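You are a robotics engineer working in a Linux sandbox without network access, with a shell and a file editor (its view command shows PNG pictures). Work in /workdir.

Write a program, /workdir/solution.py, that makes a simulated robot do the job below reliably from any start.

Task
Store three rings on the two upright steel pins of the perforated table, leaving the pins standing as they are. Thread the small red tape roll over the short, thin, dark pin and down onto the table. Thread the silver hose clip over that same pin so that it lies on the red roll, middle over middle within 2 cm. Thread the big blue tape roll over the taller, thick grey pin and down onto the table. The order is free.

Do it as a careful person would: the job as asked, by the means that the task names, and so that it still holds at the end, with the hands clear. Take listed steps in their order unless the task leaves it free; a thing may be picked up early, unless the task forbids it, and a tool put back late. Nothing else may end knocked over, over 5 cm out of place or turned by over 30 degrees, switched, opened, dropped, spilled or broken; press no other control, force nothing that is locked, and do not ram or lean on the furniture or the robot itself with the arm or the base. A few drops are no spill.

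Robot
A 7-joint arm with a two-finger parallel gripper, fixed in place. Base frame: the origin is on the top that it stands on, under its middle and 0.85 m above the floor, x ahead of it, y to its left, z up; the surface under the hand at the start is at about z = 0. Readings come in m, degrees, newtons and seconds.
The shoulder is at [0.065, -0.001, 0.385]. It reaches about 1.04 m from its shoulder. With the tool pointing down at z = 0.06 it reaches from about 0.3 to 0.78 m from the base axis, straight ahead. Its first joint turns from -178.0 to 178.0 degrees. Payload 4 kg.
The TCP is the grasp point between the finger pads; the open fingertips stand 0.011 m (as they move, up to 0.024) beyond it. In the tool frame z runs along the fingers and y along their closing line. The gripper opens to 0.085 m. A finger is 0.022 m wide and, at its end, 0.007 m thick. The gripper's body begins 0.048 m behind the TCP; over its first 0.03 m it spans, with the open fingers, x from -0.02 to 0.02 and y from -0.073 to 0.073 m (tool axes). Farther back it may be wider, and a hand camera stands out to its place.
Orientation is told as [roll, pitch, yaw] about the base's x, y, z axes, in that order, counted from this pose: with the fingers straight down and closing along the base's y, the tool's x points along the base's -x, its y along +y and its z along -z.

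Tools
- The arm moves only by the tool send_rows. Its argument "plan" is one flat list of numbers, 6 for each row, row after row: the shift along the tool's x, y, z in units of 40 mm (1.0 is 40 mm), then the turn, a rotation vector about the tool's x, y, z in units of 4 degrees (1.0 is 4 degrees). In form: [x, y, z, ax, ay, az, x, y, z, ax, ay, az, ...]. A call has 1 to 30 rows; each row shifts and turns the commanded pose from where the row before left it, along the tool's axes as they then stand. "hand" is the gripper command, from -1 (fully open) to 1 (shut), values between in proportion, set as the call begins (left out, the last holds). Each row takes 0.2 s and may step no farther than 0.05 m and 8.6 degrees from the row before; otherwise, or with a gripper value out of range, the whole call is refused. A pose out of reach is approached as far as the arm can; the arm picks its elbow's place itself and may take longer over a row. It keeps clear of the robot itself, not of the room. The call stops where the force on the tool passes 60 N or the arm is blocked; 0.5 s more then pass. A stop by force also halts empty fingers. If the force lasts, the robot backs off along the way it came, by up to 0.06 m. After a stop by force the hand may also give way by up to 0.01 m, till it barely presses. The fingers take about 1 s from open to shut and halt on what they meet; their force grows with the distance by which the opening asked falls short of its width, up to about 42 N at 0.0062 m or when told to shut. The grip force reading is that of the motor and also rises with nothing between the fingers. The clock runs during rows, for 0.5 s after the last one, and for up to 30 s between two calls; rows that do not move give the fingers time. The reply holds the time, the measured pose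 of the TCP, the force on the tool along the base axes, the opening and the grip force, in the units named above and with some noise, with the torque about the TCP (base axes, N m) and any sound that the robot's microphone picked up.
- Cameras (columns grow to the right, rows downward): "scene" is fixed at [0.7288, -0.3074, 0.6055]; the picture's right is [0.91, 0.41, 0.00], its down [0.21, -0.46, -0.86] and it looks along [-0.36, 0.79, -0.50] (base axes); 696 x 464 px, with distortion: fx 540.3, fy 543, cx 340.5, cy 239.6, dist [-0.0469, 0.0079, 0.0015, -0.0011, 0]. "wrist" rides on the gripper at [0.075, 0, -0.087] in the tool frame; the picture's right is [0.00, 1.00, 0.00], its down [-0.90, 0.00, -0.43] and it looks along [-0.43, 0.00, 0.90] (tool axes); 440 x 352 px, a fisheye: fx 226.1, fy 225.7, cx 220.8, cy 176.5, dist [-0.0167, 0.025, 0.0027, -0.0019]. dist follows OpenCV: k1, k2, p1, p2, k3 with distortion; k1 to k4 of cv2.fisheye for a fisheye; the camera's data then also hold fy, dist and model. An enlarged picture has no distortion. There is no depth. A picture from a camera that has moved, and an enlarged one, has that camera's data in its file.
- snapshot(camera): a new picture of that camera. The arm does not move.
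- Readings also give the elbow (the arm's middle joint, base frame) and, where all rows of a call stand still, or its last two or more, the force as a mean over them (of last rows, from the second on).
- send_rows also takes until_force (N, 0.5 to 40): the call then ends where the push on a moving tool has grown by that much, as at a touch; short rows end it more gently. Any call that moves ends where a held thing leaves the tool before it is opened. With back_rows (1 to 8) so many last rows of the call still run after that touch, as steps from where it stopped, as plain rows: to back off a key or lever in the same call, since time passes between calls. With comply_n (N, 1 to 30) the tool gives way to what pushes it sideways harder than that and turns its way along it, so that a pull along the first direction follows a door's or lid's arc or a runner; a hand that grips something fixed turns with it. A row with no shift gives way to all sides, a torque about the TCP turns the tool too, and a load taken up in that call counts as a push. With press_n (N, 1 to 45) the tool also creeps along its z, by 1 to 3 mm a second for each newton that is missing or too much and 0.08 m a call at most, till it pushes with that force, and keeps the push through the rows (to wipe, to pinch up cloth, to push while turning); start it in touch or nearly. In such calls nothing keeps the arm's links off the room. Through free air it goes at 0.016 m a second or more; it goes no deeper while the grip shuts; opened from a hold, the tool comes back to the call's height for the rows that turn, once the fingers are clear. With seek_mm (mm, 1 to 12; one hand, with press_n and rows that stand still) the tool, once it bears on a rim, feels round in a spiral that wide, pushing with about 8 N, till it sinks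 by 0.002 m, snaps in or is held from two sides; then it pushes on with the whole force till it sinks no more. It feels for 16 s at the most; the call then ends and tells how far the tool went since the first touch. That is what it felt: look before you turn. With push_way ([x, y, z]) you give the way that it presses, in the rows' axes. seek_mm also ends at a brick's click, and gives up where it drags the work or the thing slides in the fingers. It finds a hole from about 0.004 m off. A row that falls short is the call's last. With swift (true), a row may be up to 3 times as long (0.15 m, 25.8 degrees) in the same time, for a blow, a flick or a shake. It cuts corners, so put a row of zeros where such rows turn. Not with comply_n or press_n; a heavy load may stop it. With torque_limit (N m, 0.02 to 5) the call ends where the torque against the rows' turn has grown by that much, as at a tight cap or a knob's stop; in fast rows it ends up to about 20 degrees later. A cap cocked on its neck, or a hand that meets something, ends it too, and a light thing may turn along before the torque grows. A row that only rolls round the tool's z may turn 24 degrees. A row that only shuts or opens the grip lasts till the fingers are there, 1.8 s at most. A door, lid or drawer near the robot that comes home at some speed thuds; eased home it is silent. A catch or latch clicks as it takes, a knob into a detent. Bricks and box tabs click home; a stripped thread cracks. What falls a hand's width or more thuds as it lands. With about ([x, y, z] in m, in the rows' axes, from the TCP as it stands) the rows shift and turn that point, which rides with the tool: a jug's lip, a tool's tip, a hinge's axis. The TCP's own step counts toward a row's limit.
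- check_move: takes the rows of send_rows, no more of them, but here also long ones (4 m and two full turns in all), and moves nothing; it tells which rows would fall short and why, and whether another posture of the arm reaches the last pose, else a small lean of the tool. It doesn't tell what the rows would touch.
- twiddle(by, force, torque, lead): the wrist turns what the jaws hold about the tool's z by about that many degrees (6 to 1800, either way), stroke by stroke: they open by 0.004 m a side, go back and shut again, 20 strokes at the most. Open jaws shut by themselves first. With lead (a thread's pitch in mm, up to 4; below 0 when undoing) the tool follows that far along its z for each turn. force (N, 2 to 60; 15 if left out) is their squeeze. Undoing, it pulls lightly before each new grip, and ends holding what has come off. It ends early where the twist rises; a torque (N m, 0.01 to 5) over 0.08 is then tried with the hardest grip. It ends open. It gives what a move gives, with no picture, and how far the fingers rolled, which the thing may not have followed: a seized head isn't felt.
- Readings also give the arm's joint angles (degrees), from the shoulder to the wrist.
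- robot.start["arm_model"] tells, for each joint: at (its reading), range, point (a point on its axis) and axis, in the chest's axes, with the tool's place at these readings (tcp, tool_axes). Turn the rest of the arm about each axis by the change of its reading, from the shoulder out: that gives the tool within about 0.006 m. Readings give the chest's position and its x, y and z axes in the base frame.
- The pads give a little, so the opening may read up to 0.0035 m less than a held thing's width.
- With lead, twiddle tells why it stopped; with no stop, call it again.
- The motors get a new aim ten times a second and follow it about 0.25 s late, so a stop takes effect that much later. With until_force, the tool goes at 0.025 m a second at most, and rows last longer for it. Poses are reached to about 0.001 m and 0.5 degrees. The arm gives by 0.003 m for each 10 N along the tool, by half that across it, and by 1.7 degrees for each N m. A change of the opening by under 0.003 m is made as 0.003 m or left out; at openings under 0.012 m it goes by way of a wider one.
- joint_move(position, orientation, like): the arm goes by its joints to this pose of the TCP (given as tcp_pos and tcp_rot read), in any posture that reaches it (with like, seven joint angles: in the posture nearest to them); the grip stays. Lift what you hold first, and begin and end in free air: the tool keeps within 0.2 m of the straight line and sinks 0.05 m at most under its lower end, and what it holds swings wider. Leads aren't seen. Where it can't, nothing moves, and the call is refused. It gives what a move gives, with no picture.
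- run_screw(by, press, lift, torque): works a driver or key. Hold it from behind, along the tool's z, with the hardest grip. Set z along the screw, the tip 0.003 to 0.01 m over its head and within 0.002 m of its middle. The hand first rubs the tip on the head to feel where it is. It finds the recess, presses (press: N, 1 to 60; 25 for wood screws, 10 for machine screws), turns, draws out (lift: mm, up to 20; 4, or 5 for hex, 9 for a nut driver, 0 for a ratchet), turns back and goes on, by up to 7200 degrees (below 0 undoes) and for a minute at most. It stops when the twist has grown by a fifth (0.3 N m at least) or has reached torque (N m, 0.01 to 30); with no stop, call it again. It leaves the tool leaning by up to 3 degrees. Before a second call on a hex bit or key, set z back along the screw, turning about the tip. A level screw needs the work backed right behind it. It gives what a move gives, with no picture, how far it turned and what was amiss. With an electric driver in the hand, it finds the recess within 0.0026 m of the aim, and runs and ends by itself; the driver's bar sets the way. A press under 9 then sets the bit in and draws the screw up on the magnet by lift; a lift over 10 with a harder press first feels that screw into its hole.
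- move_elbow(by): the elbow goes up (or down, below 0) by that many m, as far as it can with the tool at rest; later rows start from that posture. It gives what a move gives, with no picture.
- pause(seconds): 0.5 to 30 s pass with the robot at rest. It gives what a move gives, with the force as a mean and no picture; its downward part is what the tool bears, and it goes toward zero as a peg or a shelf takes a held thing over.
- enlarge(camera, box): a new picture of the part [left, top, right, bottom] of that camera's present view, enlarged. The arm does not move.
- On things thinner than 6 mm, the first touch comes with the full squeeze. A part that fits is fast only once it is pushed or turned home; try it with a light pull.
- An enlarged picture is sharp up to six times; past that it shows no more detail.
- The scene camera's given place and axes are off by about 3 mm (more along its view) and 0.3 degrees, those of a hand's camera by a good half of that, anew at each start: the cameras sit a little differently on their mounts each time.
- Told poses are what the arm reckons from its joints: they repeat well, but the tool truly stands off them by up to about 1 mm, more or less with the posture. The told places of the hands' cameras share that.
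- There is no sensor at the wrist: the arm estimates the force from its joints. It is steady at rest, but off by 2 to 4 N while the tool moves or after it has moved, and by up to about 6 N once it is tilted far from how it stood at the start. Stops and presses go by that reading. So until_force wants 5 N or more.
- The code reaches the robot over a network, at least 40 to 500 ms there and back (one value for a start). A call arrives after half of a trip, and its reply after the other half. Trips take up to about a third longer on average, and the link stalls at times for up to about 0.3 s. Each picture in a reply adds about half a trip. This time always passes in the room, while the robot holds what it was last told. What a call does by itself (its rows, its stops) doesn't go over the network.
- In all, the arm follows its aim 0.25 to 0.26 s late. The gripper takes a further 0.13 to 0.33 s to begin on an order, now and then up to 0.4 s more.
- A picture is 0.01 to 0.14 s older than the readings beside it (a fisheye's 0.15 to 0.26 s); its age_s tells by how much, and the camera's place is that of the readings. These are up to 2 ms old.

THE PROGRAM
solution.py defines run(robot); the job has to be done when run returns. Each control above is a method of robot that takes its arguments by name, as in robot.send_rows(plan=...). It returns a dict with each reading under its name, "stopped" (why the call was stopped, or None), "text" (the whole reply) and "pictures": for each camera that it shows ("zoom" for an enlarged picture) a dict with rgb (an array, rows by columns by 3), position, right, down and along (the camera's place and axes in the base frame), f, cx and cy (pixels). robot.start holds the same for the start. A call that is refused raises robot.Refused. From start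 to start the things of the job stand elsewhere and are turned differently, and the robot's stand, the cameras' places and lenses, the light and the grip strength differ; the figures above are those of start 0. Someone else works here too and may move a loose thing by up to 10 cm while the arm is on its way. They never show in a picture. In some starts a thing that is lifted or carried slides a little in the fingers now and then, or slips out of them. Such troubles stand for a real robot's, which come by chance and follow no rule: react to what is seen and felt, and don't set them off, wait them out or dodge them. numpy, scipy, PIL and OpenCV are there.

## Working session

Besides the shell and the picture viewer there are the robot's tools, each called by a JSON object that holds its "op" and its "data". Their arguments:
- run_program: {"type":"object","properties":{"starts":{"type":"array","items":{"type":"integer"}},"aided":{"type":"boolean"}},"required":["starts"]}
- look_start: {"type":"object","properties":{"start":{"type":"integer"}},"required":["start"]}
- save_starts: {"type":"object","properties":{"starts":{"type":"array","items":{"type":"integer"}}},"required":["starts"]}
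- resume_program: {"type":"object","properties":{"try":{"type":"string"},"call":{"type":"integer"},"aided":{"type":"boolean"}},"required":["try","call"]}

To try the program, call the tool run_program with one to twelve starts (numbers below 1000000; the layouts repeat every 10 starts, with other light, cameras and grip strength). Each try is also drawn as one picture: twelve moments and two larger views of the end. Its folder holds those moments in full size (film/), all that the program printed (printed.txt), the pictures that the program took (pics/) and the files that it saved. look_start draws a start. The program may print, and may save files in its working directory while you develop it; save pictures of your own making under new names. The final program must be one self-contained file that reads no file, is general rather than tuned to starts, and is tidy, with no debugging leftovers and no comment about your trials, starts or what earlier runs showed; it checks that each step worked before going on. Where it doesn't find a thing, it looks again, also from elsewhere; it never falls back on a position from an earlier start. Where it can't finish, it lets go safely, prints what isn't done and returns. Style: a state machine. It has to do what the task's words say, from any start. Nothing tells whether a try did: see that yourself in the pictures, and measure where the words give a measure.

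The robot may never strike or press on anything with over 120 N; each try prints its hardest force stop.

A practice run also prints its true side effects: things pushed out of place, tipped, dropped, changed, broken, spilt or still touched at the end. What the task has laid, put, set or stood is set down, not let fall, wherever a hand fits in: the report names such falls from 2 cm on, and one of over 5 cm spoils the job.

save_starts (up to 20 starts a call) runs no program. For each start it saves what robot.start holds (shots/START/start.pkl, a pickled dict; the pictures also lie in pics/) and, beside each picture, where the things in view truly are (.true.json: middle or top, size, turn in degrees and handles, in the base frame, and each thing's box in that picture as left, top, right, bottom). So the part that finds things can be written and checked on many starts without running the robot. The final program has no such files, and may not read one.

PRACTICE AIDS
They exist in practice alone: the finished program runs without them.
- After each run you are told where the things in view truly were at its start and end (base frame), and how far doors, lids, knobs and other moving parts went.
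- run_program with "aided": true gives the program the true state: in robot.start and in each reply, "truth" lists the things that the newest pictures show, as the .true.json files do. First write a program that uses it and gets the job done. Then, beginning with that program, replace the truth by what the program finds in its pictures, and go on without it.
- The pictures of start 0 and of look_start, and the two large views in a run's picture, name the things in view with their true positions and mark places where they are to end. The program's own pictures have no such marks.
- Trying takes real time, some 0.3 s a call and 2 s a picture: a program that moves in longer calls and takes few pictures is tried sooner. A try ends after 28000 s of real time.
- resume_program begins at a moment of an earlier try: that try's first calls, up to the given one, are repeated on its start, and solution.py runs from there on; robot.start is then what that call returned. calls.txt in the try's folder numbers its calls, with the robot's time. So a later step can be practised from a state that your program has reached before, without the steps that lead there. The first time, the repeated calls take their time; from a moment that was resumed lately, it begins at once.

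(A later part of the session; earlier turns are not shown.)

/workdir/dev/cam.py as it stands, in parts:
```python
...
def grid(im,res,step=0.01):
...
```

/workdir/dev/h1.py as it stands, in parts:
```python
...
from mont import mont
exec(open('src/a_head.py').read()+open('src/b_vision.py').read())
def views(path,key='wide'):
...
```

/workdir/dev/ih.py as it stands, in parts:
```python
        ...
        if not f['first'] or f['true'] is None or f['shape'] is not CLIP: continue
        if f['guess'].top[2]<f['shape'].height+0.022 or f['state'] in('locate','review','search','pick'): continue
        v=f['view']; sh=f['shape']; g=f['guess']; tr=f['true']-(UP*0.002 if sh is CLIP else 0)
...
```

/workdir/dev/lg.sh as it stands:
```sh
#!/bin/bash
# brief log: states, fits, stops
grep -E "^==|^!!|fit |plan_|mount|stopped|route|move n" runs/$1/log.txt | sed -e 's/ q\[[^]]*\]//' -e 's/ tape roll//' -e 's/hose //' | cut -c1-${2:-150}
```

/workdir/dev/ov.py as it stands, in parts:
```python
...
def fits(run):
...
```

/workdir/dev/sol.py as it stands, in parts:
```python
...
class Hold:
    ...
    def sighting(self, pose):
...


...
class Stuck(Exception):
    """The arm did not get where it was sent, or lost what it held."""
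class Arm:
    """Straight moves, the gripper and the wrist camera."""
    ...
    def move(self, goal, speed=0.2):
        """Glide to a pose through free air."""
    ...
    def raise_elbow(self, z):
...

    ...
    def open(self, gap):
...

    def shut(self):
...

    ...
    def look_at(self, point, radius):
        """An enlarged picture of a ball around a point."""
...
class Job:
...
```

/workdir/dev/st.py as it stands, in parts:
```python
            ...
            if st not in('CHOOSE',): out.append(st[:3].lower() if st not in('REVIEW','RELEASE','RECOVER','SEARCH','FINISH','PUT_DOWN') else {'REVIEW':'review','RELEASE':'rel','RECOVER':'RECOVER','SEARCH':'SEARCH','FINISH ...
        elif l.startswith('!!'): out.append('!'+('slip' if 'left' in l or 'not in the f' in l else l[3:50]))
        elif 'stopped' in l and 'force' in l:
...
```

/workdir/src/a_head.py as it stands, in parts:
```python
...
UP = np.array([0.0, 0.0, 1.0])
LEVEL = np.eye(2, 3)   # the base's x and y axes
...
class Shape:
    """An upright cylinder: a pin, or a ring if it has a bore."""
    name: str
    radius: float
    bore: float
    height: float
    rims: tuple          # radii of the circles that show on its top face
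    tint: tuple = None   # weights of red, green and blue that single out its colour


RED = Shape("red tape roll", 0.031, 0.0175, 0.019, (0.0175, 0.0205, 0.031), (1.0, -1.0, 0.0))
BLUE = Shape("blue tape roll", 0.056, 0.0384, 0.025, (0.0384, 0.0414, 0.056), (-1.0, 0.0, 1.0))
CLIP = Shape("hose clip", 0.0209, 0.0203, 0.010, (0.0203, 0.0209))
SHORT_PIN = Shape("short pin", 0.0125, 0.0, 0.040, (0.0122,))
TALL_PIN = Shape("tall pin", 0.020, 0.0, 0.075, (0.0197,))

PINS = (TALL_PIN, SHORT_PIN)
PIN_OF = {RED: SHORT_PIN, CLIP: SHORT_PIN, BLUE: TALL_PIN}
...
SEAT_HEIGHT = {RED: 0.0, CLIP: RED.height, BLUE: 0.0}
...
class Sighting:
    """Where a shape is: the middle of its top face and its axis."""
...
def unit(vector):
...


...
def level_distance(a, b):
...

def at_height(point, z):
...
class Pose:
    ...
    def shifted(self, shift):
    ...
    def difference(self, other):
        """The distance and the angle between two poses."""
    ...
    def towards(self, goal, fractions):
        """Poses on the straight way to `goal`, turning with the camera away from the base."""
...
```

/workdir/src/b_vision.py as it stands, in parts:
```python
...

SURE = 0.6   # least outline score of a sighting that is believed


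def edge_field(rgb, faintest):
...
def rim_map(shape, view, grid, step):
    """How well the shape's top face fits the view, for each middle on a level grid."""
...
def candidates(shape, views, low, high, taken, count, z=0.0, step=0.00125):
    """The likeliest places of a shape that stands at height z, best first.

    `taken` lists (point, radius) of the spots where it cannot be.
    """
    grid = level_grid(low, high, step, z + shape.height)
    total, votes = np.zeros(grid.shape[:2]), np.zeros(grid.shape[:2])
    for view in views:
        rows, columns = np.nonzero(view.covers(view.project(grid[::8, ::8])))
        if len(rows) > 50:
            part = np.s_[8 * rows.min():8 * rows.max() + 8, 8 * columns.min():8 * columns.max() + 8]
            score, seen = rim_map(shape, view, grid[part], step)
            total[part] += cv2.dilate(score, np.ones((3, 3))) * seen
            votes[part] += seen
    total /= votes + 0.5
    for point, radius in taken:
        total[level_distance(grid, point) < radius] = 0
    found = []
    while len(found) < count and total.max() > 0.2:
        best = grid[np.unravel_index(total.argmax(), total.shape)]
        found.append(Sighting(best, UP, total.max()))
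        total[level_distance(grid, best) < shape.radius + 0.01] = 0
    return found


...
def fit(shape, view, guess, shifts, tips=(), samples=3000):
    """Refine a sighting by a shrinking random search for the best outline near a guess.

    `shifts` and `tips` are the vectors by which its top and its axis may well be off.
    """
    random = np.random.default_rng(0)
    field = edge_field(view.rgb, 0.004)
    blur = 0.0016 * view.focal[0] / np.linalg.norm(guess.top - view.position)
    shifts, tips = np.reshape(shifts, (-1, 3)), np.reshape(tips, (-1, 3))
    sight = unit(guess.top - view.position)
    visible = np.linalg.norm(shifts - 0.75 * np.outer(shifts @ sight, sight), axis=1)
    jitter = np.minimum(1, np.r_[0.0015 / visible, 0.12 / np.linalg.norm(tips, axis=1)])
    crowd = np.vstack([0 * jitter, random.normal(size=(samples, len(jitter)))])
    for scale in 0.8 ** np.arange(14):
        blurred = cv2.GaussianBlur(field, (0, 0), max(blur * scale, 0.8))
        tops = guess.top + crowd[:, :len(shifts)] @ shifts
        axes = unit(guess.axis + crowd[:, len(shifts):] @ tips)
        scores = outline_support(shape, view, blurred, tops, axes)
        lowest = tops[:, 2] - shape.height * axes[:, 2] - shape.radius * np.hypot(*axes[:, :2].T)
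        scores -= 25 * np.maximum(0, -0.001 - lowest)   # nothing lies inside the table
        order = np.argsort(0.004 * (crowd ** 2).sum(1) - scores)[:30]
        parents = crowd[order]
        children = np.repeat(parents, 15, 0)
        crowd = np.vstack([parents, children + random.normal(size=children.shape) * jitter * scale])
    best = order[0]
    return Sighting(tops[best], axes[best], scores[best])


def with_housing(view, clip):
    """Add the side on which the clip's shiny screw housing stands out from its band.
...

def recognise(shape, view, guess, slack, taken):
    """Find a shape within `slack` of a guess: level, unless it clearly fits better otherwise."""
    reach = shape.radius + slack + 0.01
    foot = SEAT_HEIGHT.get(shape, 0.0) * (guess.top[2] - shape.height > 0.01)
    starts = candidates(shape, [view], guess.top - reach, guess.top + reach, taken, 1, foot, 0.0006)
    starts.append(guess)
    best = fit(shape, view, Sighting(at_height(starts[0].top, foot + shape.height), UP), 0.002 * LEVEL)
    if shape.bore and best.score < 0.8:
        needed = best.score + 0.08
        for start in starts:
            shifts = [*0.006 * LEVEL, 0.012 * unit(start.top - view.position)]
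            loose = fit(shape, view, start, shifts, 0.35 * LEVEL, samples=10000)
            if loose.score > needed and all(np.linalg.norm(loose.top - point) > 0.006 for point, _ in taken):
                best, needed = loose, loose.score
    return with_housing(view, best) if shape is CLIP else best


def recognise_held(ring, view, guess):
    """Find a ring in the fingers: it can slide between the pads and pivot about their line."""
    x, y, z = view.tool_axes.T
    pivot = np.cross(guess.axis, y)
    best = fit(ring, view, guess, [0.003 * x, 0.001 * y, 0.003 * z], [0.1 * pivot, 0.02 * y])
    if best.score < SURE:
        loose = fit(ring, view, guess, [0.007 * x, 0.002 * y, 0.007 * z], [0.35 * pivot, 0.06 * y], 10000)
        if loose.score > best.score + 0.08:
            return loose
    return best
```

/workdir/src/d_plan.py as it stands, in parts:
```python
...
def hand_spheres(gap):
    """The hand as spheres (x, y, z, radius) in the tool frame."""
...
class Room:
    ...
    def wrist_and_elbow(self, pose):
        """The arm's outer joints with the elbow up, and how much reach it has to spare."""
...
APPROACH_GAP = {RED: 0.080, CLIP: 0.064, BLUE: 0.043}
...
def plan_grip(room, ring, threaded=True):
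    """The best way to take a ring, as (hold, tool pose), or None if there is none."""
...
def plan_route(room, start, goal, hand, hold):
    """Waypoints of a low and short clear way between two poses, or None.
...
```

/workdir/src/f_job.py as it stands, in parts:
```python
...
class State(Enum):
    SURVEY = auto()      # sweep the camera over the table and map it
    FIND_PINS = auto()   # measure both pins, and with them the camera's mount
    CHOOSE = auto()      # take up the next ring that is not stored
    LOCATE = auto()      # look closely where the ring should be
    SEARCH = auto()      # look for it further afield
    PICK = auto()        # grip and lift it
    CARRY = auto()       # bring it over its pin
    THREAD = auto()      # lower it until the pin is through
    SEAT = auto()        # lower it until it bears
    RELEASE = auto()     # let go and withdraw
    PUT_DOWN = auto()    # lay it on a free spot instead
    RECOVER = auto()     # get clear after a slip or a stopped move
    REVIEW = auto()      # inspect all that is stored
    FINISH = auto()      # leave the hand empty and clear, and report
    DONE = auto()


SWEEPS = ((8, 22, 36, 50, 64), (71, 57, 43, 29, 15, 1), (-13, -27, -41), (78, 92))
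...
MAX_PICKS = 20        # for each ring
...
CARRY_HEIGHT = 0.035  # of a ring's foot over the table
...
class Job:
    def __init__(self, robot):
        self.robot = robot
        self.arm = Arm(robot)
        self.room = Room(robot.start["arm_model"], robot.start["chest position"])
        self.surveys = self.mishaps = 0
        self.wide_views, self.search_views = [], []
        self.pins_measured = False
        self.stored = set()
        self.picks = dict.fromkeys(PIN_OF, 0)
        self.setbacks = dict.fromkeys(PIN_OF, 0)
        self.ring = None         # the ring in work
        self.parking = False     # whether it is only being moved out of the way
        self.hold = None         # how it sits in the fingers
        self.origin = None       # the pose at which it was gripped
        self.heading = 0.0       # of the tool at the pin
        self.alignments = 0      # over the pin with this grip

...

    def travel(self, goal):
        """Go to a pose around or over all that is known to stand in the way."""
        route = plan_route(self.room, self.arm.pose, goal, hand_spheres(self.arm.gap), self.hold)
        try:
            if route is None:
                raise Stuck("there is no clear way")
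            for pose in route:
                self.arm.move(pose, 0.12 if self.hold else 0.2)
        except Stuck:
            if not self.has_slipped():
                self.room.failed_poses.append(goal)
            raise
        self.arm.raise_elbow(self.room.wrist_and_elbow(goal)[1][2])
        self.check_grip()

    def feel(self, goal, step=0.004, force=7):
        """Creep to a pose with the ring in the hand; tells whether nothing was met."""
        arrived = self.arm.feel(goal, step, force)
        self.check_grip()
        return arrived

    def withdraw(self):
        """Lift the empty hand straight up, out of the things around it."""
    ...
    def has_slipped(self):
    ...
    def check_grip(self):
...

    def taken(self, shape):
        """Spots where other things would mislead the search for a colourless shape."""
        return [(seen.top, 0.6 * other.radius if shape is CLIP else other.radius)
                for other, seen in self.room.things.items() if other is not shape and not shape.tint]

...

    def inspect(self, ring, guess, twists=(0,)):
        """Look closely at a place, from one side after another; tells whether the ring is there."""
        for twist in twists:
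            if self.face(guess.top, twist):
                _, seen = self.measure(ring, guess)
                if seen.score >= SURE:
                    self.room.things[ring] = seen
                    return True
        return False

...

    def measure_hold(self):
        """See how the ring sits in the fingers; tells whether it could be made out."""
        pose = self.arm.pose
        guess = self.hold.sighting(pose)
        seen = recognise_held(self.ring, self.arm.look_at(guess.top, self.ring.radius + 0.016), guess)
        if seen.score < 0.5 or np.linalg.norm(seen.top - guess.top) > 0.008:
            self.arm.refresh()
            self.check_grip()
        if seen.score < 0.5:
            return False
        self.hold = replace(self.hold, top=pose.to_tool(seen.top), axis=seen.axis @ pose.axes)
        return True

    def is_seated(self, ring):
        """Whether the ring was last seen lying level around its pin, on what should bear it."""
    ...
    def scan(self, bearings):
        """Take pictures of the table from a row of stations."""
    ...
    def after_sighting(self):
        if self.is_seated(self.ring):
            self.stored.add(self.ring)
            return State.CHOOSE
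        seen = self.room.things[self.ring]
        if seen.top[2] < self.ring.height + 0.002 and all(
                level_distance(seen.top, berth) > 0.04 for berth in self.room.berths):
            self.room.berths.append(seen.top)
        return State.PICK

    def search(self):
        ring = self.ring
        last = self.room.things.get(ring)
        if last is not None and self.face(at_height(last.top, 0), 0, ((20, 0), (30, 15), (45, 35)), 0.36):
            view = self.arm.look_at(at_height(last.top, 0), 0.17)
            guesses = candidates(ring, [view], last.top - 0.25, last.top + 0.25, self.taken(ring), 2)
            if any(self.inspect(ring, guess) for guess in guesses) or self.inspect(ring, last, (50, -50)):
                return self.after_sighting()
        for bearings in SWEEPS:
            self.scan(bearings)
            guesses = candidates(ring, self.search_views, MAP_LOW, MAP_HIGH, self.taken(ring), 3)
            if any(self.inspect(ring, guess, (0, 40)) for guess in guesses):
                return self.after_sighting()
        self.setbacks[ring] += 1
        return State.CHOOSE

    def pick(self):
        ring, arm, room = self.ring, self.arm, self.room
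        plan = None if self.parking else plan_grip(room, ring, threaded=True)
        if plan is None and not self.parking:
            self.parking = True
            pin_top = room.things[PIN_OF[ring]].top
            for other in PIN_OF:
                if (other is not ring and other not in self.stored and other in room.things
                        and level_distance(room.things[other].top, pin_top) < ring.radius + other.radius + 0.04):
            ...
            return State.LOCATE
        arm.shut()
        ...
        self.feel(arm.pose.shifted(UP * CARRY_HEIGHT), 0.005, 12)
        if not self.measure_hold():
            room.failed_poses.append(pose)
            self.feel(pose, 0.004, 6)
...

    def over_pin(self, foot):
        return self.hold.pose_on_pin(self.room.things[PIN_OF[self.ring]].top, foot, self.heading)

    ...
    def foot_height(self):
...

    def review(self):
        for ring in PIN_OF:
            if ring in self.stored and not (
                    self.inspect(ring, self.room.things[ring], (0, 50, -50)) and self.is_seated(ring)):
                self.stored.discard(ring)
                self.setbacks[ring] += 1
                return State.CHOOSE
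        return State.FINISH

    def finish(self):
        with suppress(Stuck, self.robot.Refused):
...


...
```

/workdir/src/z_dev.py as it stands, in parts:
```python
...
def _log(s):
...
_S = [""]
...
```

View /tmp/m.png

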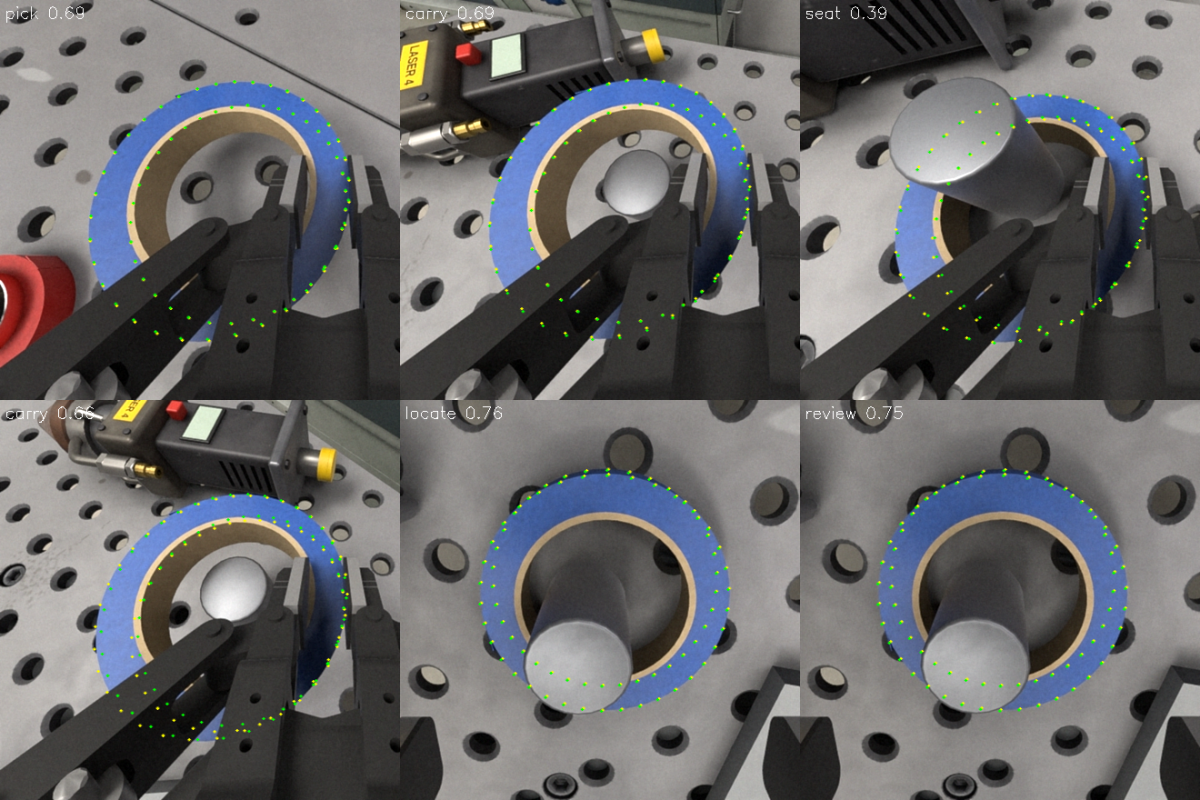

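```bash
cd /workdir && python3 - <<'E'
p='src/b_vision.py'; s=open(p).read()
s=s.replace('''            score, seen = rim_map(shape, view, grid[part], step)
''','''            score, seen = rim_map(shape, view, grid[part], step)
            for point, radius in taken:
                ray = point - view.position
                behind = point + ray * (z + shape.height - point[2]) / ray[2]
                seen &= level_distance(grid[part], behind) > radius
''')
s=s.replace("    `taken` lists (point, radius) of the spots where it cannot be.\n","    `taken` lists (point, radius) of other things: it can be neither there nor be seen there.\n")
s=s.replace('''        lowest = tops[:, 2] - shape.height * axes[:, 2] - shape.radius * np.hypot(*axes[:, :2].T)
        scores -= 25 * np.maximum(0, -0.001 - lowest)   # nothing lies inside the table
''','''        scores -= 25 * np.maximum(0, -0.001 - shape.lowest(tops, axes))   # not inside the table
''')
a=s.index("def recognise("); b=s.index("def recognise_held")
s=s[:a]+'''def recognise(shape, view, guess, slack, taken):
    """Find a shape within `slack` of a guess: level, unless it clearly fits better otherwise."""
    def attempt(*arguments):
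        seen = fit(shape, view, *arguments)
        if (shape.lowest(seen.top, seen.axis) > HIGHEST_REST
                or any(level_distance(seen.top, point) < radius for point, radius in taken)):
            return replace(seen, score=0.0)
        return with_housing(view, seen) if shape is CLIP else seen

    reach = shape.radius + slack + 0.01
    foot = SEAT_HEIGHT.get(shape, 0.0) * (guess.top[2] - shape.height > 0.01)
    starts = candidates(shape, [view], guess.top - reach, guess.top + reach, taken, 1, foot, 0.0006)
    starts.append(guess)
    best = attempt(Sighting(at_height(starts[0].top, foot + shape.height), UP), 0.002 * LEVEL)
    if shape.bore and best.score < 0.8:
        needed = best.score + 0.08
        for start in starts:
            shifts = [*0.006 * LEVEL, 0.012 * unit(start.top - view.position)]
            loose = attempt(start, shifts, 0.35 * LEVEL, 10000)
            if loose.score > needed:
                best, needed = loose, loose.score
    return best


'''+s[b:]
s=s.replace('''SURE = 0.6   # least outline score of a sighting that is believed
''','''SURE = 0.6            # least outline score of a sighting that is believed
HIGHEST_REST = 0.030  # a loose ring lies on the table or on something about as low as a roll
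''')
open(p,'w').write(s)

p='src/a_head.py'; s=open(p).read()
s=s.replace('''that single out its colour

''','''that single out its colour

    def lowest(self, top, axis):
        """The height of its lowest point, given the middle of its top face and its axis."""
        return (top[..., 2] - self.height * axis[..., 2]
                - self.radius * np.hypot(axis[..., 0], axis[..., 1]))

''',1)
open(p,'w').write(s)

p='src/f_job.py'; s=open(p).read()
s=s.replace('''    PICK = auto()        # grip and lift it
''','''    REACH = auto()       # bring the open fingers around it
    GRIP = auto()        # shut them and lift it
''')
s=s.replace("return State.PICK","return State.REACH")
a=s.index("    def travel("); b=s.index("    def feel(")
s=s[:a]+'''    def travel(self, goal):
        """Go to a pose around or over all that is known to stand in the way, with the elbow up."""
        route = plan_route(self.room, self.arm.pose, goal, hand_spheres(self.arm.gap), self.hold)
        try:
            if route is None:
                raise Stuck("there is no clear way")
            for corner in route:
                legs = int(self.arm.pose.difference(corner)[1] / 35) + 1
                for pose in self.arm.pose.towards(corner, np.arange(1, legs + 1) / legs):
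                    self.arm.move(pose, 0.12 if self.hold else 0.2)
                    self.arm.raise_elbow(self.room.wrist_and_elbow(pose)[1][2])
        except Stuck:
            if not self.has_slipped():
                self.room.failed_poses.append(goal)
            raise
        self.check_grip()

'''+s[b:]
a=s.index("    def taken("); b=s.index("    def inspect(")
s=s[:a]+'''    def taken(self, shape, stacked=False):
        """Other things that would mislead the search for a colourless shape, as (top, radius)."""
        if shape is CLIP:
            others, share = (TALL_PIN,) if stacked else (TALL_PIN, SHORT_PIN, RED), 0.6
        else:
            others, share = () if shape.tint or stacked else (RED, BLUE, *PINS), 1.0
        return [(seen.top, share * other.radius) for other, seen in self.room.things.items()
                if other in others and other is not shape]

    def measure(self, shape, guess, slack=0.02):
        """Look for a shape near a guess from where the arm is; returns (view, sighting)."""
        view = self.arm.look_at(guess.top, shape.radius + slack + 0.008)
        stacked = self.pins_measured and level_distance(
            guess.top, self.room.things[PIN_OF.get(shape, shape)].top) < 0.04
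        return view, recognise(shape, view, guess, slack, self.taken(shape, stacked))

    def shift_of(self, shape):
        """How far a thing is from where it was noted, by another look; None if it is not there."""
        noted = self.room.things[shape]
        _, seen = self.measure(shape, noted, 0.01)
        there = seen.score > SURE - 0.1 and level_distance(seen.top, noted.top) < 0.006
        return at_height(seen.top - noted.top, 0) if there else None

'''+s[b:]
s=s.replace('''    def measure_hold(self):
        """See how the ring sits in the fingers; tells whether it could be made out."""''','''    def measure_hold(self, least_score=0.5):
        """See how the ring sits in the fingers; tells whether it could be made out."""''')
s=s.replace("        if seen.score < 0.5 or np","        if seen.score < least_score or np").replace("        if seen.score < 0.5:\n","        if seen.score < least_score:\n")
s=s.replace('''        for bearings in SWEEPS:
            self.scan(bearings)
''','''        seat = at_height(self.room.things[PIN_OF[ring]].top, SEAT_HEIGHT[ring] + ring.height)
        if self.picks[ring] and self.inspect(ring, Sighting(seat, UP)):
            return self.after_sighting()
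        for bearings in SWEEPS:
            self.scan(bearings)
''')
a=s.index("    def pick(self)"); b=s.index("    def over_pin")
s=s[:a]+'''    def reach(self):
        ring, arm, room = self.ring, self.arm, self.room
        plan = None if self.parking else plan_grip(room, ring, threaded=True)
        if plan is None and not self.parking:
            self.parking = True
            pin_top = room.things[PIN_OF[ring]].top
            for other in PIN_OF:
                if (other is not ring and other not in self.stored and other in room.things
                        and level_distance(room.things[other].top, pin_top) < ring.radius + other.radius + 0.04):
                    self.ring = other
                    return State.LOCATE
        plan = plan or plan_grip(room, ring, threaded=False)
        if plan is None or self.picks[ring] == MAX_PICKS:
            self.setbacks[ring] += 1
            return State.CHOOSE
        self.picks[ring] += 1
        self.planned_hold, pose = plan
        arm.open(APPROACH_GAP[ring])
        self.travel(pose.shifted(UP * 0.045))
        shift = self.shift_of(ring)
        if shift is None:
            return State.LOCATE
        self.origin = pose.shifted(shift)
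        arm.move(self.origin.shifted(UP * 0.03), 0.1)
        arm.feel(self.origin, 0.005, 8)
        if self.shift_of(ring) is not None:
            if arm.pose.position[2] < self.origin.position[2] + 0.003:
                return State.GRIP
            room.failed_poses.append(self.origin)
        self.withdraw()
        return State.LOCATE

    def grip(self):
        self.arm.shut()
        self.hold = replace(self.planned_hold, gap=max(self.planned_hold.gap, self.arm.gap))
        self.alignments = 0
        if self.has_slipped():
            self.room.failed_poses.append(self.origin)
            return State.RECOVER
        self.feel(self.arm.pose.shifted(UP * CARRY_HEIGHT), 0.005, 12)
        if not self.measure_hold():
            self.room.failed_poses.append(self.origin)
            self.feel(self.origin, 0.004, 6)
            return State.RELEASE
        return State.PUT_DOWN if self.parking else State.CARRY

'''+s[b:]
s=s.replace('''        self.hold = None         # how it sits in the fingers
''','''        self.planned_hold = None # how it should sit in the fingers
        self.hold = None         # how it does, while it is gripped
''')
s=s.replace('''            self.measure_hold()
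        if self.foot_height() < rest + 0.007:''','''            self.measure_hold(0.3)   # the pin hides part of the ring
        if self.foot_height() < rest + 0.010:''')
a=s.index("    def review(self)"); b=s.index("    def finish")
s=s[:a]+'''    def review(self):
        for ring in [ring for ring in PIN_OF if ring in self.stored]:
            if not (self.inspect(ring, self.room.things[ring], (0, 50, -50)) and self.is_seated(ring)
                    and self.shift_of(PIN_OF[ring]) is not None):
                self.stored.discard(ring)
                self.setbacks[ring] += 1
                return State.CHOOSE
        return State.FINISH

'''+s[b:]
open(p,'w').write(s)
E
grep -n "pick" dev/st.py; sed -i "s/f\['state'\] in('locate','review','search','pick')/f['state'] in('locate','review','search','pick','grip','reach')/" dev/ih.py; dev/build.sh dev; cat > dev/pn.py <<'E'
import sys; sys.path.insert(0,'dev')
from ov import *
for run in sys.argv[1:]:
    print(run[4:],end=' ')
    for f in fits(run):
        if f['first'] and f['state']=='review':
            pin=PIN_OF[f['shape']]; g=Sighting(np.array([.5,.4,.04] if pin is SHORT_PIN else [.35,.55,.075]),UP)
            s=recognise(pin,f['view'],g,0.01,[]); print(f"{s.score:.2f}/{level_distance(s.top,g.top)*1000:.1f}",end=' ')
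    print()
E
python3 dev/pn.py 012_start3{0,1,2,3,4,5,6,7,8,9}
```

```text
1387 solution.py
start30 0.87/0.1 0.88/0.2 0.88/0.4 
start31 0.91/0.9 0.90/0.7 0.92/0.4 
start32 0.88/0.7 0.89/0.7 0.62/25.6 
start33 0.86/0.3 0.85/0.5 0.80/0.4 
start34 0.85/1.2 0.86/0.8 0.84/1.0 
start35 0.79/1.2 0.77/1.4 0.76/1.4 
start36 0.86/0.7 0.84/1.0 0.80/1.0 
start37 0.85/0.8 0.86/0.4 0.81/0.9 
start38 0.88/0.9 0.87/0.8 0.86/0.7 
start39 0.80/0.8 0.79/0.5 0.83/0.7 
```

```bash
cd /workdir && cat > src/z_stress.py <<'E'

# ---- practice-only fault injection: drop each ring near its pin
_rng = np.random.default_rng(); _drops = {}
_move = Arm.move; _J = []
_init = Job.__init__
def _i(s, r): _init(s, r); _J.append(s)
Job.__init__ = _i
def _m(s, goal, speed=0.2):
    job = _J[0]
    if job.hold and _S[0] == "carry" and _drops.get(job.ring, 0) < 2:
        pin = job.room.things[PIN_OF[job.ring]].top
        if level_distance(job.hold.sighting(goal).top, pin) < 0.02:
            d = s.pose.difference(goal)[0]
            want = _rng.uniform(0, job.ring.radius + PIN_OF[job.ring].radius + 0.005)
            if d > want + 0.002:
                _drops[job.ring] = _drops.get(job.ring, 0) + 1
                mid = s.pose.towards(goal, [1 - want / d])[0]
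                _move(s, mid, speed); _log(f"!! INJECT {want*1000:.0f}")
                s.open(job.hold.gap + 0.012); s.shut()
                raise Stuck("injected, not in the fingers")
    return _move(s, goal, speed)
Arm.move = _m
E
cat > dev/build.sh <<'E'
#!/bin/bash
cd /workdir
cat src/[a-f]_*.py > solution.py
cp solution.py dev/sol.py
[ -n "$1" ] && cat src/z_dev.py >> solution.py
[ "$1" = stress ] && cat src/z_stress.py >> solution.py
python3 -c "import ast;ast.parse(open('solution.py').read())" && wc -l solution.py
E
sed -i "s/else l\[3:50\]))/else l[3:40]))/" dev/st.py; dev/build.sh dev
```

```text
1387 solution.py
```

{"op": "run_program", "data": {"starts": [32,37], "aided": true}}

```text
start 32: the program ran to its end; ended at 315 s after 148 calls; force stops 0; side effects: none; picture: runs/013_start32/film.png
truly, at the start (base frame, m): insulating tape middle [0.588, 0.427, 0.01], turned -147.0 degrees; short stop pin middle [0.5, 0.4, 0.005], turned 90.0 degrees; hose clip middle [0.442, 0.601, 0.006], turned 180.0 degrees; masking tape middle [0.672, 0.287, 0.013], turned -15.0 degrees; long stop pin middle [0.35, 0.55, 0.023], turned 90.0 degrees; worn copper nozzle middle [0.091, 0.543, 0.04], turned -59.0 degrees; touch sensor switch middle [0.196, 0.614, 0.072], slid to 0.0 (shut 0.0, open 0.012); flange nut middle [0.05, 0.25, 0.052], turned 90.0 degrees; laser cladding head middle [0.214, 0.617, 0.042], turned -59.0 degrees; strap clamp middle [0.041, 0.248, 0.014], turned 102.0 degrees; grey metal block middle [0.316, 0.166, 0.144], turned 90.0 degrees
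truly, at the end (base frame, m): insulating tape middle [0.5, 0.401, 0.01], turned -144.0 degrees; short stop pin middle [0.5, 0.4, 0.005], turned 90.0 degrees; hose clip middle [0.502, 0.406, 0.025], turned 170.0 degrees; masking tape middle [0.343, 0.537, 0.013], turned 21.0 degrees; long stop pin middle [0.35, 0.55, 0.023], turned 90.0 degrees; touch sensor switch middle [0.196, 0.614, 0.072], slid to 0.0 (shut 0.0, open 0.012); fibre dust cap middle [0.309, 0.676, 0.04], turned -59.0 degrees; laser cladding head middle [0.214, 0.617, 0.042], turned -59.0 degrees; worn copper nozzle middle [0.091, 0.543, 0.04], turned -59.0 degrees; grey metal block middle [0.316, 0.166, 0.144], turned 90.0 degrees; steel base plate middle [0.284, 0.169, 0.01], turned 90.0 degrees; flange nut middle [0.05, 0.25, 0.052], turned 90.0 degrees; strap clamp middle [0.041, 0.248, 0.014], turned 102.0 degrees
truly, parts that move: touch sensor switch slides from 0 (shut) to 12 (open) mm: 0 at the start, 0 to 0 on the way, 0 at the end
All three rings are stored on their pins.

start 37: the program ran to its end; ended at 305 s after 163 calls; force stops 0; side effects: none; picture: runs/013_start37/film.png
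truly, at the start (base frame, m): insulating tape middle [0.627, 0.114, 0.01], turned 112.0 degrees; short stop pin middle [0.5, 0.4, 0.005], turned 90.0 degrees; hose clip middle [0.489, 0.608, 0.006], turned -45.0 degrees; masking tape middle [0.638, 0.427, 0.013], turned -160.0 degrees; long stop pin middle [0.35, 0.55, 0.023], turned 90.0 degrees; grey metal block middle [0.316, 0.166, 0.144], turned 90.0 degrees; steel base plate middle [0.284, 0.169, 0.01], turned 90.0 degrees
truly, at the end (base frame, m): insulating tape middle [0.5, 0.4, 0.01], turned 146.0 degrees; short stop pin middle [0.5, 0.4, 0.005], turned 90.0 degrees; hose clip middle [0.496, 0.402, 0.025], turned -116.0 degrees; masking tape middle [0.36, 0.544, 0.013], turned -134.0 degrees; long stop pin middle [0.35, 0.55, 0.023], turned 90.0 degrees; fibre dust cap middle [0.309, 0.676, 0.04], turned -59.0 degrees; touch sensor switch middle [0.196, 0.614, 0.072], slid to 0.0 (shut 0.0, open 0.012); laser cladding head middle [0.214, 0.617, 0.042], turned -59.0 degrees; worn copper nozzle middle [0.091, 0.543, 0.04], turned -59.0 degrees; grey metal block middle [0.316, 0.166, 0.144], turned 90.0 degrees; steel base plate middle [0.284, 0.169, 0.01], turned 90.0 degrees; flange nut middle [0.05, 0.25, 0.052], turned 90.0 degrees
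truly, parts that move: touch sensor switch slides from 0 (shut) to 12 (open) mm: 0 at the start, 0 to 0 on the way, 0 at the end
All three rings are stored on their pins.
```

```bash
cd /workdir && python3 dev/st.py 013_start32 013_start37; dev/lg.sh 013_start32 150 | sed -n '/LOCATE clip/,/CARRY clip/p' | head -40; dev/build.sh stress
```

```text
013_start32 sur fin |red: loc rea gri car thr sea ^23 rel loc |clip: loc rea gri car thr sea ^43 rel loc |blue: loc rea E loc rea E E gri car thr sea ^32 rel loc J review end emin0.44
013_start37 sur fin |red: loc rea gri car thr sea ^23 rel loc |clip: loc rea loc SEARCH rea gri ^61 !slip RECOVER loc rea gri car thr sea ^47 rel loc |blue: loc rea E gri car thr sea ^34 rel loc E review E end emin0.39
== LOCATE clip t151.2 
  fit clip -> [(442.0,596.9,10.0) tilt0 s0.93] TRUE (442.0,597.3,12.0) tilt0 yaw180.0 0.2s
== REACH clip t154.9 
  plan_grip  -> (Hold((-0.8,0.0,14.7) ax[0.09, 0.0, -1.0] gap42.0) <(441.8,596.4,24.7) h77 l5>) 0.2s
  fit clip -> [(442.0,597.2,10.0) tilt0 s0.86] TRUE (442.0,597.3,12.0) tilt0 yaw180.0 0.2s
  fit clip -> [(442.0,597.7,10.0) tilt0 s0.76] TRUE (442.0,597.3,12.0) tilt0 yaw180.0 0.3s
  fit clip -> [(442.0,597.3,10.0) tilt3 s0.82] TRUE (442.0,597.3,12.0) tilt0 yaw180.0 0.7s
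  fit clip -> [(442.1,597.4,10.1) tilt3 s0.82] TRUE (442.0,597.3,12.0) tilt0 yaw180.0 0.4s
== GRIP clip t164.6 
  fit clip -> [(441.5,596.5,42.3) tilt1 s0.82] TRUE (441.0,597.3,47.0) tilt0 yaw180.0 0.2s
== CARRY clip t171.2 Hold((-1.9,0.1,17.5) ax[0.09, -0.0, -1.0] gap42.0)
== LOCATE clip t188.1 
  fit clip -> [(501.2,401.1,29.0) tilt0 s0.96] TRUE (501.4,402.4,31.0) tilt0 yaw170.0 0.2s
== CHOOSE clip t192.6 
== LOCATE blue t192.6 
  fit blue -> [(672.5,286.9,25.0) tilt0 s0.95] TRUE (672.0,287.0,25.5) tilt0 yaw-15.0 0.2s
== REACH blue t196.3 
  plan_grip  -> (Hold((1.5,-45.5,11.2) ax[0.77, 0.0, -0.64] gap21.0) <(709.8,259.1,31.0) h65 l50>) 0.3s
    #104 t210.3 move n0  (709.3,259.1,75.1) [-0.1, 50.2, -115.2] F[1.8, -0.1, 2.5] gap42.9/0.1 e0.54  
  fit blue -> [(715.9,324.7,25.0) tilt0 s0.79] TRUE (715.0,324.0,25.5) tilt0 yaw-18.0 0.3s
  fit blue -> [(715.9,324.8,24.8) tilt1 s0.80] TRUE (715.0,324.0,25.5) tilt0 yaw-18.0 4.2s
  fit blue -> [(692.9,290.9,59.1) tilt34 s0.28] TRUE (715.0,324.0,25.5) tilt0 yaw-18.0 0.6s
== LOCATE blue t210.3 
  fit blue -> [(715.4,323.9,25.0) tilt0 s0.67] TRUE (715.0,324.0,25.5) tilt0 yaw-18.0 0.2s
  fit blue -> [(715.4,323.9,24.2) tilt0 s0.67] TRUE (715.0,324.0,25.5) tilt0 yaw-18.0 1.1s
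  fit blue -> [(701.4,308.8,58.2) tilt12 s0.19] TRUE (715.0,324.0,25.5) tilt0 yaw-18.0 0.4s
== REACH blue t223.9 
  plan_grip  -> (Hold((1.5,-45.5,11.2) ax[0.77, 0.0, -0.64] gap21.0) <(695.4,281.9,31.0) h-14 l50>) 0.3s
    #112 t234.2 move n0  (682.7,283.4,105.9) [0.1, 24.7, -174.3] F[0.2, -0.7, 0.0] gap42.9/0.0 e0.61  
    #114 t242.5 move n0  (695.3,282.0,76.3) [-0.3, 49.9, 166.1] F[0.9, -1.4, -0.3] gap42.9/0.1 e0.54  
  fit blue -> [(716.1,324.2,25.0) tilt0 s0.67] TRUE (715.0,324.0,25.5) tilt0 yaw-18.0 0.2s
  fit blue -> [(716.4,324.2,25.8) tilt2 s0.69] TRUE (715.0,324.0,25.5) tilt0 yaw-18.0 0.8s
  fit blue -> [(716.3,324.2,25.9) tilt2 s0.69] TRUE (715.0,324.0,25.5) tilt0 yaw-18.0 0.5s
  fit blue -> [(716.4,324.3,25.0) tilt0 s0.69] TRUE (715.0,324.0,25.5) tilt0 yaw-18.0 0.3s
  fit blue -> [(716.7,324.4,25.4) tilt1 s0.71] TRUE (715.0,324.0,25.5) tilt0 yaw-18.0 0.7s
  fit blue -> [(716.7,324.4,25.7) tilt2 s0.71] TRUE (715.0,324.0,25.5) tilt0 yaw-18.0 0.6s
== GRIP blue t248.3 
  fit blue -> [(713.4,324.9,61.3) tilt1 s0.70] TRUE (713.0,324.0,61.5) tilt1 yaw-15.0 0.3s
== CARRY blue t254.5 Hold((0.4,-45.8,8.2) ax[0.78, -0.01, -0.63] gap21.0)
  route (<(696.2,282.0,96.4) h-14 l51> <(551.5,430.5,106.5) h4 l51> <(354.0,494.0,116.5) h22 l51> <(354.0,494.0,116.5) h22 l51>) 0.1s
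1409 solution.py
```

{"op": "run_program", "data": {"starts": [42,43,44,45,46,47], "aided": true}}

```text
start 42: the program ran to its end; ended at 463 s after 249 calls; force stops 0; side effects: hose clip tipped; picture: runs/014_start42/film.png
truly, at the start (base frame, m): insulating tape middle [0.588, 0.427, 0.01], turned -147.0 degrees; short stop pin middle [0.5, 0.4, 0.005], turned 90.0 degrees; hose clip middle [0.442, 0.601, 0.006], turned 180.0 degrees; masking tape middle [0.672, 0.287, 0.013], turned -15.0 degrees; long stop pin middle [0.35, 0.55, 0.023], turned 90.0 degrees; grey metal block middle [0.315, 0.166, 0.144], turned 90.0 degrees; steel base plate middle [0.284, 0.169, 0.01], turned 90.0 degrees
truly, at the end (base frame, m): insulating tape middle [0.5, 0.4, 0.01], turned -101.0 degrees; short stop pin middle [0.499, 0.4, 0.005], turned 103.0 degrees; hose clip middle [0.496, 0.399, 0.024], turned 108.0 degrees; masking tape middle [0.342, 0.537, 0.013], turned 46.0 degrees; long stop pin middle [0.35, 0.55, 0.023], turned 90.0 degrees; touch sensor switch middle [0.196, 0.614, 0.072], slid to 0.0 (shut 0.0, open 0.012); fibre dust cap middle [0.309, 0.676, 0.04], turned -59.0 degrees; laser cladding head middle [0.214, 0.617, 0.042], turned -59.0 degrees; worn copper nozzle middle [0.091, 0.543, 0.04], turned -59.0 degrees; grey metal block middle [0.315, 0.166, 0.144], turned 90.0 degrees; steel base plate middle [0.284, 0.169, 0.01], turned 90.0 degrees; flange nut middle [0.05, 0.25, 0.052], turned 90.0 degrees; strap clamp middle [0.041, 0.248, 0.014], turned 102.0 degrees
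truly, parts that move: touch sensor switch slides from 0 (shut) to 12 (open) mm: 0 at the start, 0 to 0 on the way, 0 at the end
All three rings are stored on their pins.

start 43: the program ran to its end; ended at 488 s after 270 calls; force stops 0; side effects: none; picture: runs/014_start43/film.png
truly, at the start (base frame, m): insulating tape middle [0.57, 0.09, 0.01], turned 174.0 degrees; short stop pin middle [0.5, 0.4, 0.005], turned 90.0 degrees; hose clip middle [0.556, 0.641, 0.006], turned 148.0 degrees; masking tape middle [0.64, 0.466, 0.013], turned -158.0 degrees; long stop pin middle [0.35, 0.55, 0.023], turned 90.0 degrees; grey metal block middle [0.315, 0.166, 0.144], turned 90.0 degrees; steel base plate middle [0.284, 0.169, 0.01], turned 90.0 degrees
truly, at the end (base frame, m): insulating tape middle [0.5, 0.401, 0.01], turned -145.0 degrees; short stop pin middle [0.5, 0.401, 0.005], turned 93.0 degrees; hose clip middle [0.498, 0.402, 0.025], turned 141.0 degrees; masking tape middle [0.345, 0.538, 0.013], turned -90.0 degrees; long stop pin middle [0.35, 0.55, 0.023], turned 90.0 degrees; fibre dust cap middle [0.309, 0.676, 0.04], turned -59.0 degrees; touch sensor switch middle [0.196, 0.614, 0.072], slid to 0.0 (shut 0.0, open 0.012); laser cladding head middle [0.214, 0.617, 0.042], turned -59.0 degrees; worn copper nozzle middle [0.091, 0.543, 0.04], turned -59.0 degrees; grey metal block middle [0.315, 0.166, 0.144], turned 90.0 degrees; steel base plate middle [0.284, 0.169, 0.01], turned 90.0 degrees; flange nut middle [0.05, 0.25, 0.052], turned 90.0 degrees
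truly, parts that move: touch sensor switch slides from 0 (shut) to 12 (open) mm: 0 at the start, 0 to 0 on the way, 0 at the end
All three rings are stored on their pins.

start 44: the program ran to its end; ended at 345 s after 196 calls; force stops 0; side effects: hose clip tipped; insulating tape tipped; picture: runs/014_start44/film.png
truly, at the start (base frame, m): insulating tape middle [0.558, 0.159, 0.01], turned 93.0 degrees; short stop pin middle [0.5, 0.4, 0.005], turned 90.0 degrees; hose clip middle [0.539, 0.663, 0.006], turned -37.0 degrees; masking tape middle [0.664, 0.422, 0.013], turned -48.0 degrees; long stop pin middle [0.35, 0.55, 0.023], turned 90.0 degrees; grey metal block middle [0.316, 0.166, 0.144], turned 90.0 degrees; nozzle tray middle [0.59, -0.16, 0.007], turned 92.0 degrees; steel base plate middle [0.284, 0.169, 0.01], turned 90.0 degrees; new copper nozzle middle [0.591, -0.205, 0.033], turned 90.0 degrees
truly, at the end (base frame, m): insulating tape middle [0.501, 0.4, 0.01], turned -103.0 degrees; short stop pin middle [0.5, 0.4, 0.005], turned 90.0 degrees; hose clip middle [0.502, 0.403, 0.024], turned 27.0 degrees; masking tape middle [0.353, 0.547, 0.013], turned -3.0 degrees; long stop pin middle [0.349, 0.55, 0.023], turned 90.0 degrees; fibre dust cap middle [0.309, 0.676, 0.04], turned -59.0 degrees; touch sensor switch middle [0.196, 0.614, 0.072], slid to 0.0 (shut 0.0, open 0.012); laser cladding head middle [0.214, 0.617, 0.042], turned -59.0 degrees; worn copper nozzle middle [0.091, 0.543, 0.04], turned -59.0 degrees; grey metal block middle [0.316, 0.166, 0.144], turned 90.0 degrees; steel base plate middle [0.284, 0.169, 0.01], turned 90.0 degrees; flange nut middle [0.05, 0.25, 0.052], turned 90.0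 degrees
truly, parts that move: touch sensor switch slides from 0 (shut) to 12 (open) mm: 0 at the start, 0 to 0 on the way, 0 at the end
All three rings are stored on their pins.

start 45: the program ran to its end; ended at 370 s after 170 calls; force stops 0; side effects: hose clip tipped; picture: runs/014_start45/film.png
truly, at the start (base frame, m): insulating tape middle [0.514, 0.178, 0.01], turned 163.0 degrees; short stop pin middle [0.5, 0.4, 0.005], turned 90.0 degrees; hose clip middle [0.561, 0.659, 0.006], turned 92.0 degrees; masking tape middle [0.616, 0.445, 0.013], turned 142.0 degrees; long stop pin middle [0.35, 0.55, 0.023], turned 90.0 degrees; grey metal block middle [0.316, 0.166, 0.144], turned 90.0 degrees; steel base plate middle [0.284, 0.169, 0.01], turned 90.0 degrees
truly, at the end (base frame, m): insulating tape middle [0.501, 0.403, 0.01], turned 178.0 degrees; short stop pin middle [0.5, 0.4, 0.005], turned 90.0 degrees; hose clip middle [0.5, 0.402, 0.024], turned -65.0 degrees; masking tape middle [0.342, 0.552, 0.013], turned 166.0 degrees; long stop pin middle [0.35, 0.55, 0.023], turned 90.0 degrees; fibre dust cap middle [0.309, 0.676, 0.04], turned -59.0 degrees; touch sensor switch middle [0.196, 0.614, 0.072], slid to 0.0 (shut 0.0, open 0.012); laser cladding head middle [0.214, 0.617, 0.042], turned -59.0 degrees; worn copper nozzle middle [0.091, 0.543, 0.04], turned -59.0 degrees; grey metal block middle [0.316, 0.166, 0.144], turned 90.0 degrees; steel base plate middle [0.284, 0.169, 0.01], turned 90.0 degrees; flange nut middle [0.05, 0.25, 0.052], turned 90.0 degrees
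truly, parts that move: touch sensor switch slides from 0 (shut) to 12 (open) mm: 0 at the start, 0 to 0 on the way, 0 at the end
All three rings are stored on their pins.

start 46: the program ran to its end; ended at 329 s after 194 calls; force stops 0; side effects: hose clip tipped; picture: runs/014_start46/film.png
truly, at the start (base frame, m): insulating tape middle [0.564, 0.199, 0.01], turned 109.0 degrees; short stop pin middle [0.5, 0.4, 0.005], turned 90.0 degrees; hose clip middle [0.572, 0.413, 0.006], turned -175.0 degrees; masking tape middle [0.513, 0.572, 0.013], turned -103.0 degrees; long stop pin middle [0.35, 0.55, 0.023], turned 90.0 degrees; grey metal block middle [0.315, 0.166, 0.144], turned 90.0 degrees; nozzle tray middle [0.59, -0.16, 0.007], turned 92.0 degrees; new copper nozzle middle [0.591, -0.205, 0.033], turned 90.0 degrees; dusting brush middle [0.422, -0.268, 0.008], turned -180.0 degrees
truly, at the end (base frame, m): insulating tape middle [0.502, 0.398, 0.01], turned 92.0 degrees; short stop pin middle [0.5, 0.4, 0.005], turned 90.0 degrees; hose clip middle [0.522, 0.419, 0.018], turned -4.0 degrees; masking tape middle [0.353, 0.54, 0.013], turned -83.0 degrees; long stop pin middle [0.35, 0.55, 0.023], turned 90.0 degrees; fibre dust cap middle [0.309, 0.676, 0.04], turned -59.0 degrees; touch sensor switch middle [0.196, 0.614, 0.072], slid to 0.0 (shut 0.0, open 0.012); laser cladding head middle [0.214, 0.617, 0.042], turned -59.0 degrees; worn copper nozzle middle [0.091, 0.543, 0.04], turned -59.0 degrees; grey metal block middle [0.315, 0.166, 0.144], turned 90.0 degrees; steel base plate middle [0.284, 0.169, 0.01], turned 90.0 degrees; flange nut middle [0.05, 0.25, 0.052], turned 90.0 degrees
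truly, parts that move: touch sensor switch slides from 0 (shut) to 12 (open) mm: 0 at the start, 0 to 0 on the way, 0 at the end
Not done: the hose clip is not stored on the short pin.

start 47: the program ran to its end; ended at 530 s after 345 calls; force stops 0; side effects: hose clip tipped; picture: runs/014_start47/film.png
truly, at the start (base frame, m): insulating tape middle [0.627, 0.114, 0.01], turned 112.0 degrees; short stop pin middle [0.5, 0.4, 0.005], turned 90.0 degrees; hose clip middle [0.489, 0.608, 0.006], turned -45.0 degrees; masking tape middle [0.638, 0.427, 0.013], turned -160.0 degrees; long stop pin middle [0.35, 0.55, 0.023], turned 90.0 degrees; grey metal block middle [0.315, 0.166, 0.144], turned 90.0 degrees; nozzle tray middle [0.59, -0.16, 0.007], turned 92.0 degrees; new copper nozzle middle [0.591, -0.205, 0.033], turned 90.0 degrees; steel base plate middle [0.284, 0.169, 0.01], turned 90.0 degrees
truly, at the end (base frame, m): insulating tape middle [0.5, 0.399, 0.01], turned 140.0 degrees; short stop pin middle [0.499, 0.401, 0.005], turned 90.0 degrees; hose clip middle [0.48, 0.437, 0.024], turned 178.0 degrees; masking tape middle [0.638, 0.427, 0.013], turned -160.0 degrees; long stop pin middle [0.35, 0.55, 0.023], turned 90.0 degrees; worn copper nozzle middle [0.091, 0.543, 0.04], turned -59.0 degrees; flange nut middle [0.05, 0.25, 0.052], turned 90.0 degrees
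truly, parts that move: touch sensor switch slides from 0 (shut) to 12 (open) mm: 0 at the start, 0 to 0 on the way, 0 at the end; degreaser bottle trigger turns from 0 (shut) to 20 (open) degrees: -0 at the start, -0 to -0 on the way, -0 at the end; gauge lifting lever turns from 0 (shut) to 60 (open) degrees: 60 at the start, 60 to 60 on the way, 60 at the end; gauge plunger slides from 0 (shut) to 40 (open) mm: 35.1 at the start, 35.1 to 35.1 on the way, 35.1 at the end
Not done: the hose clip is not stored on the short pin.
Not done: the blue tape roll is not stored on the tall pin.
```

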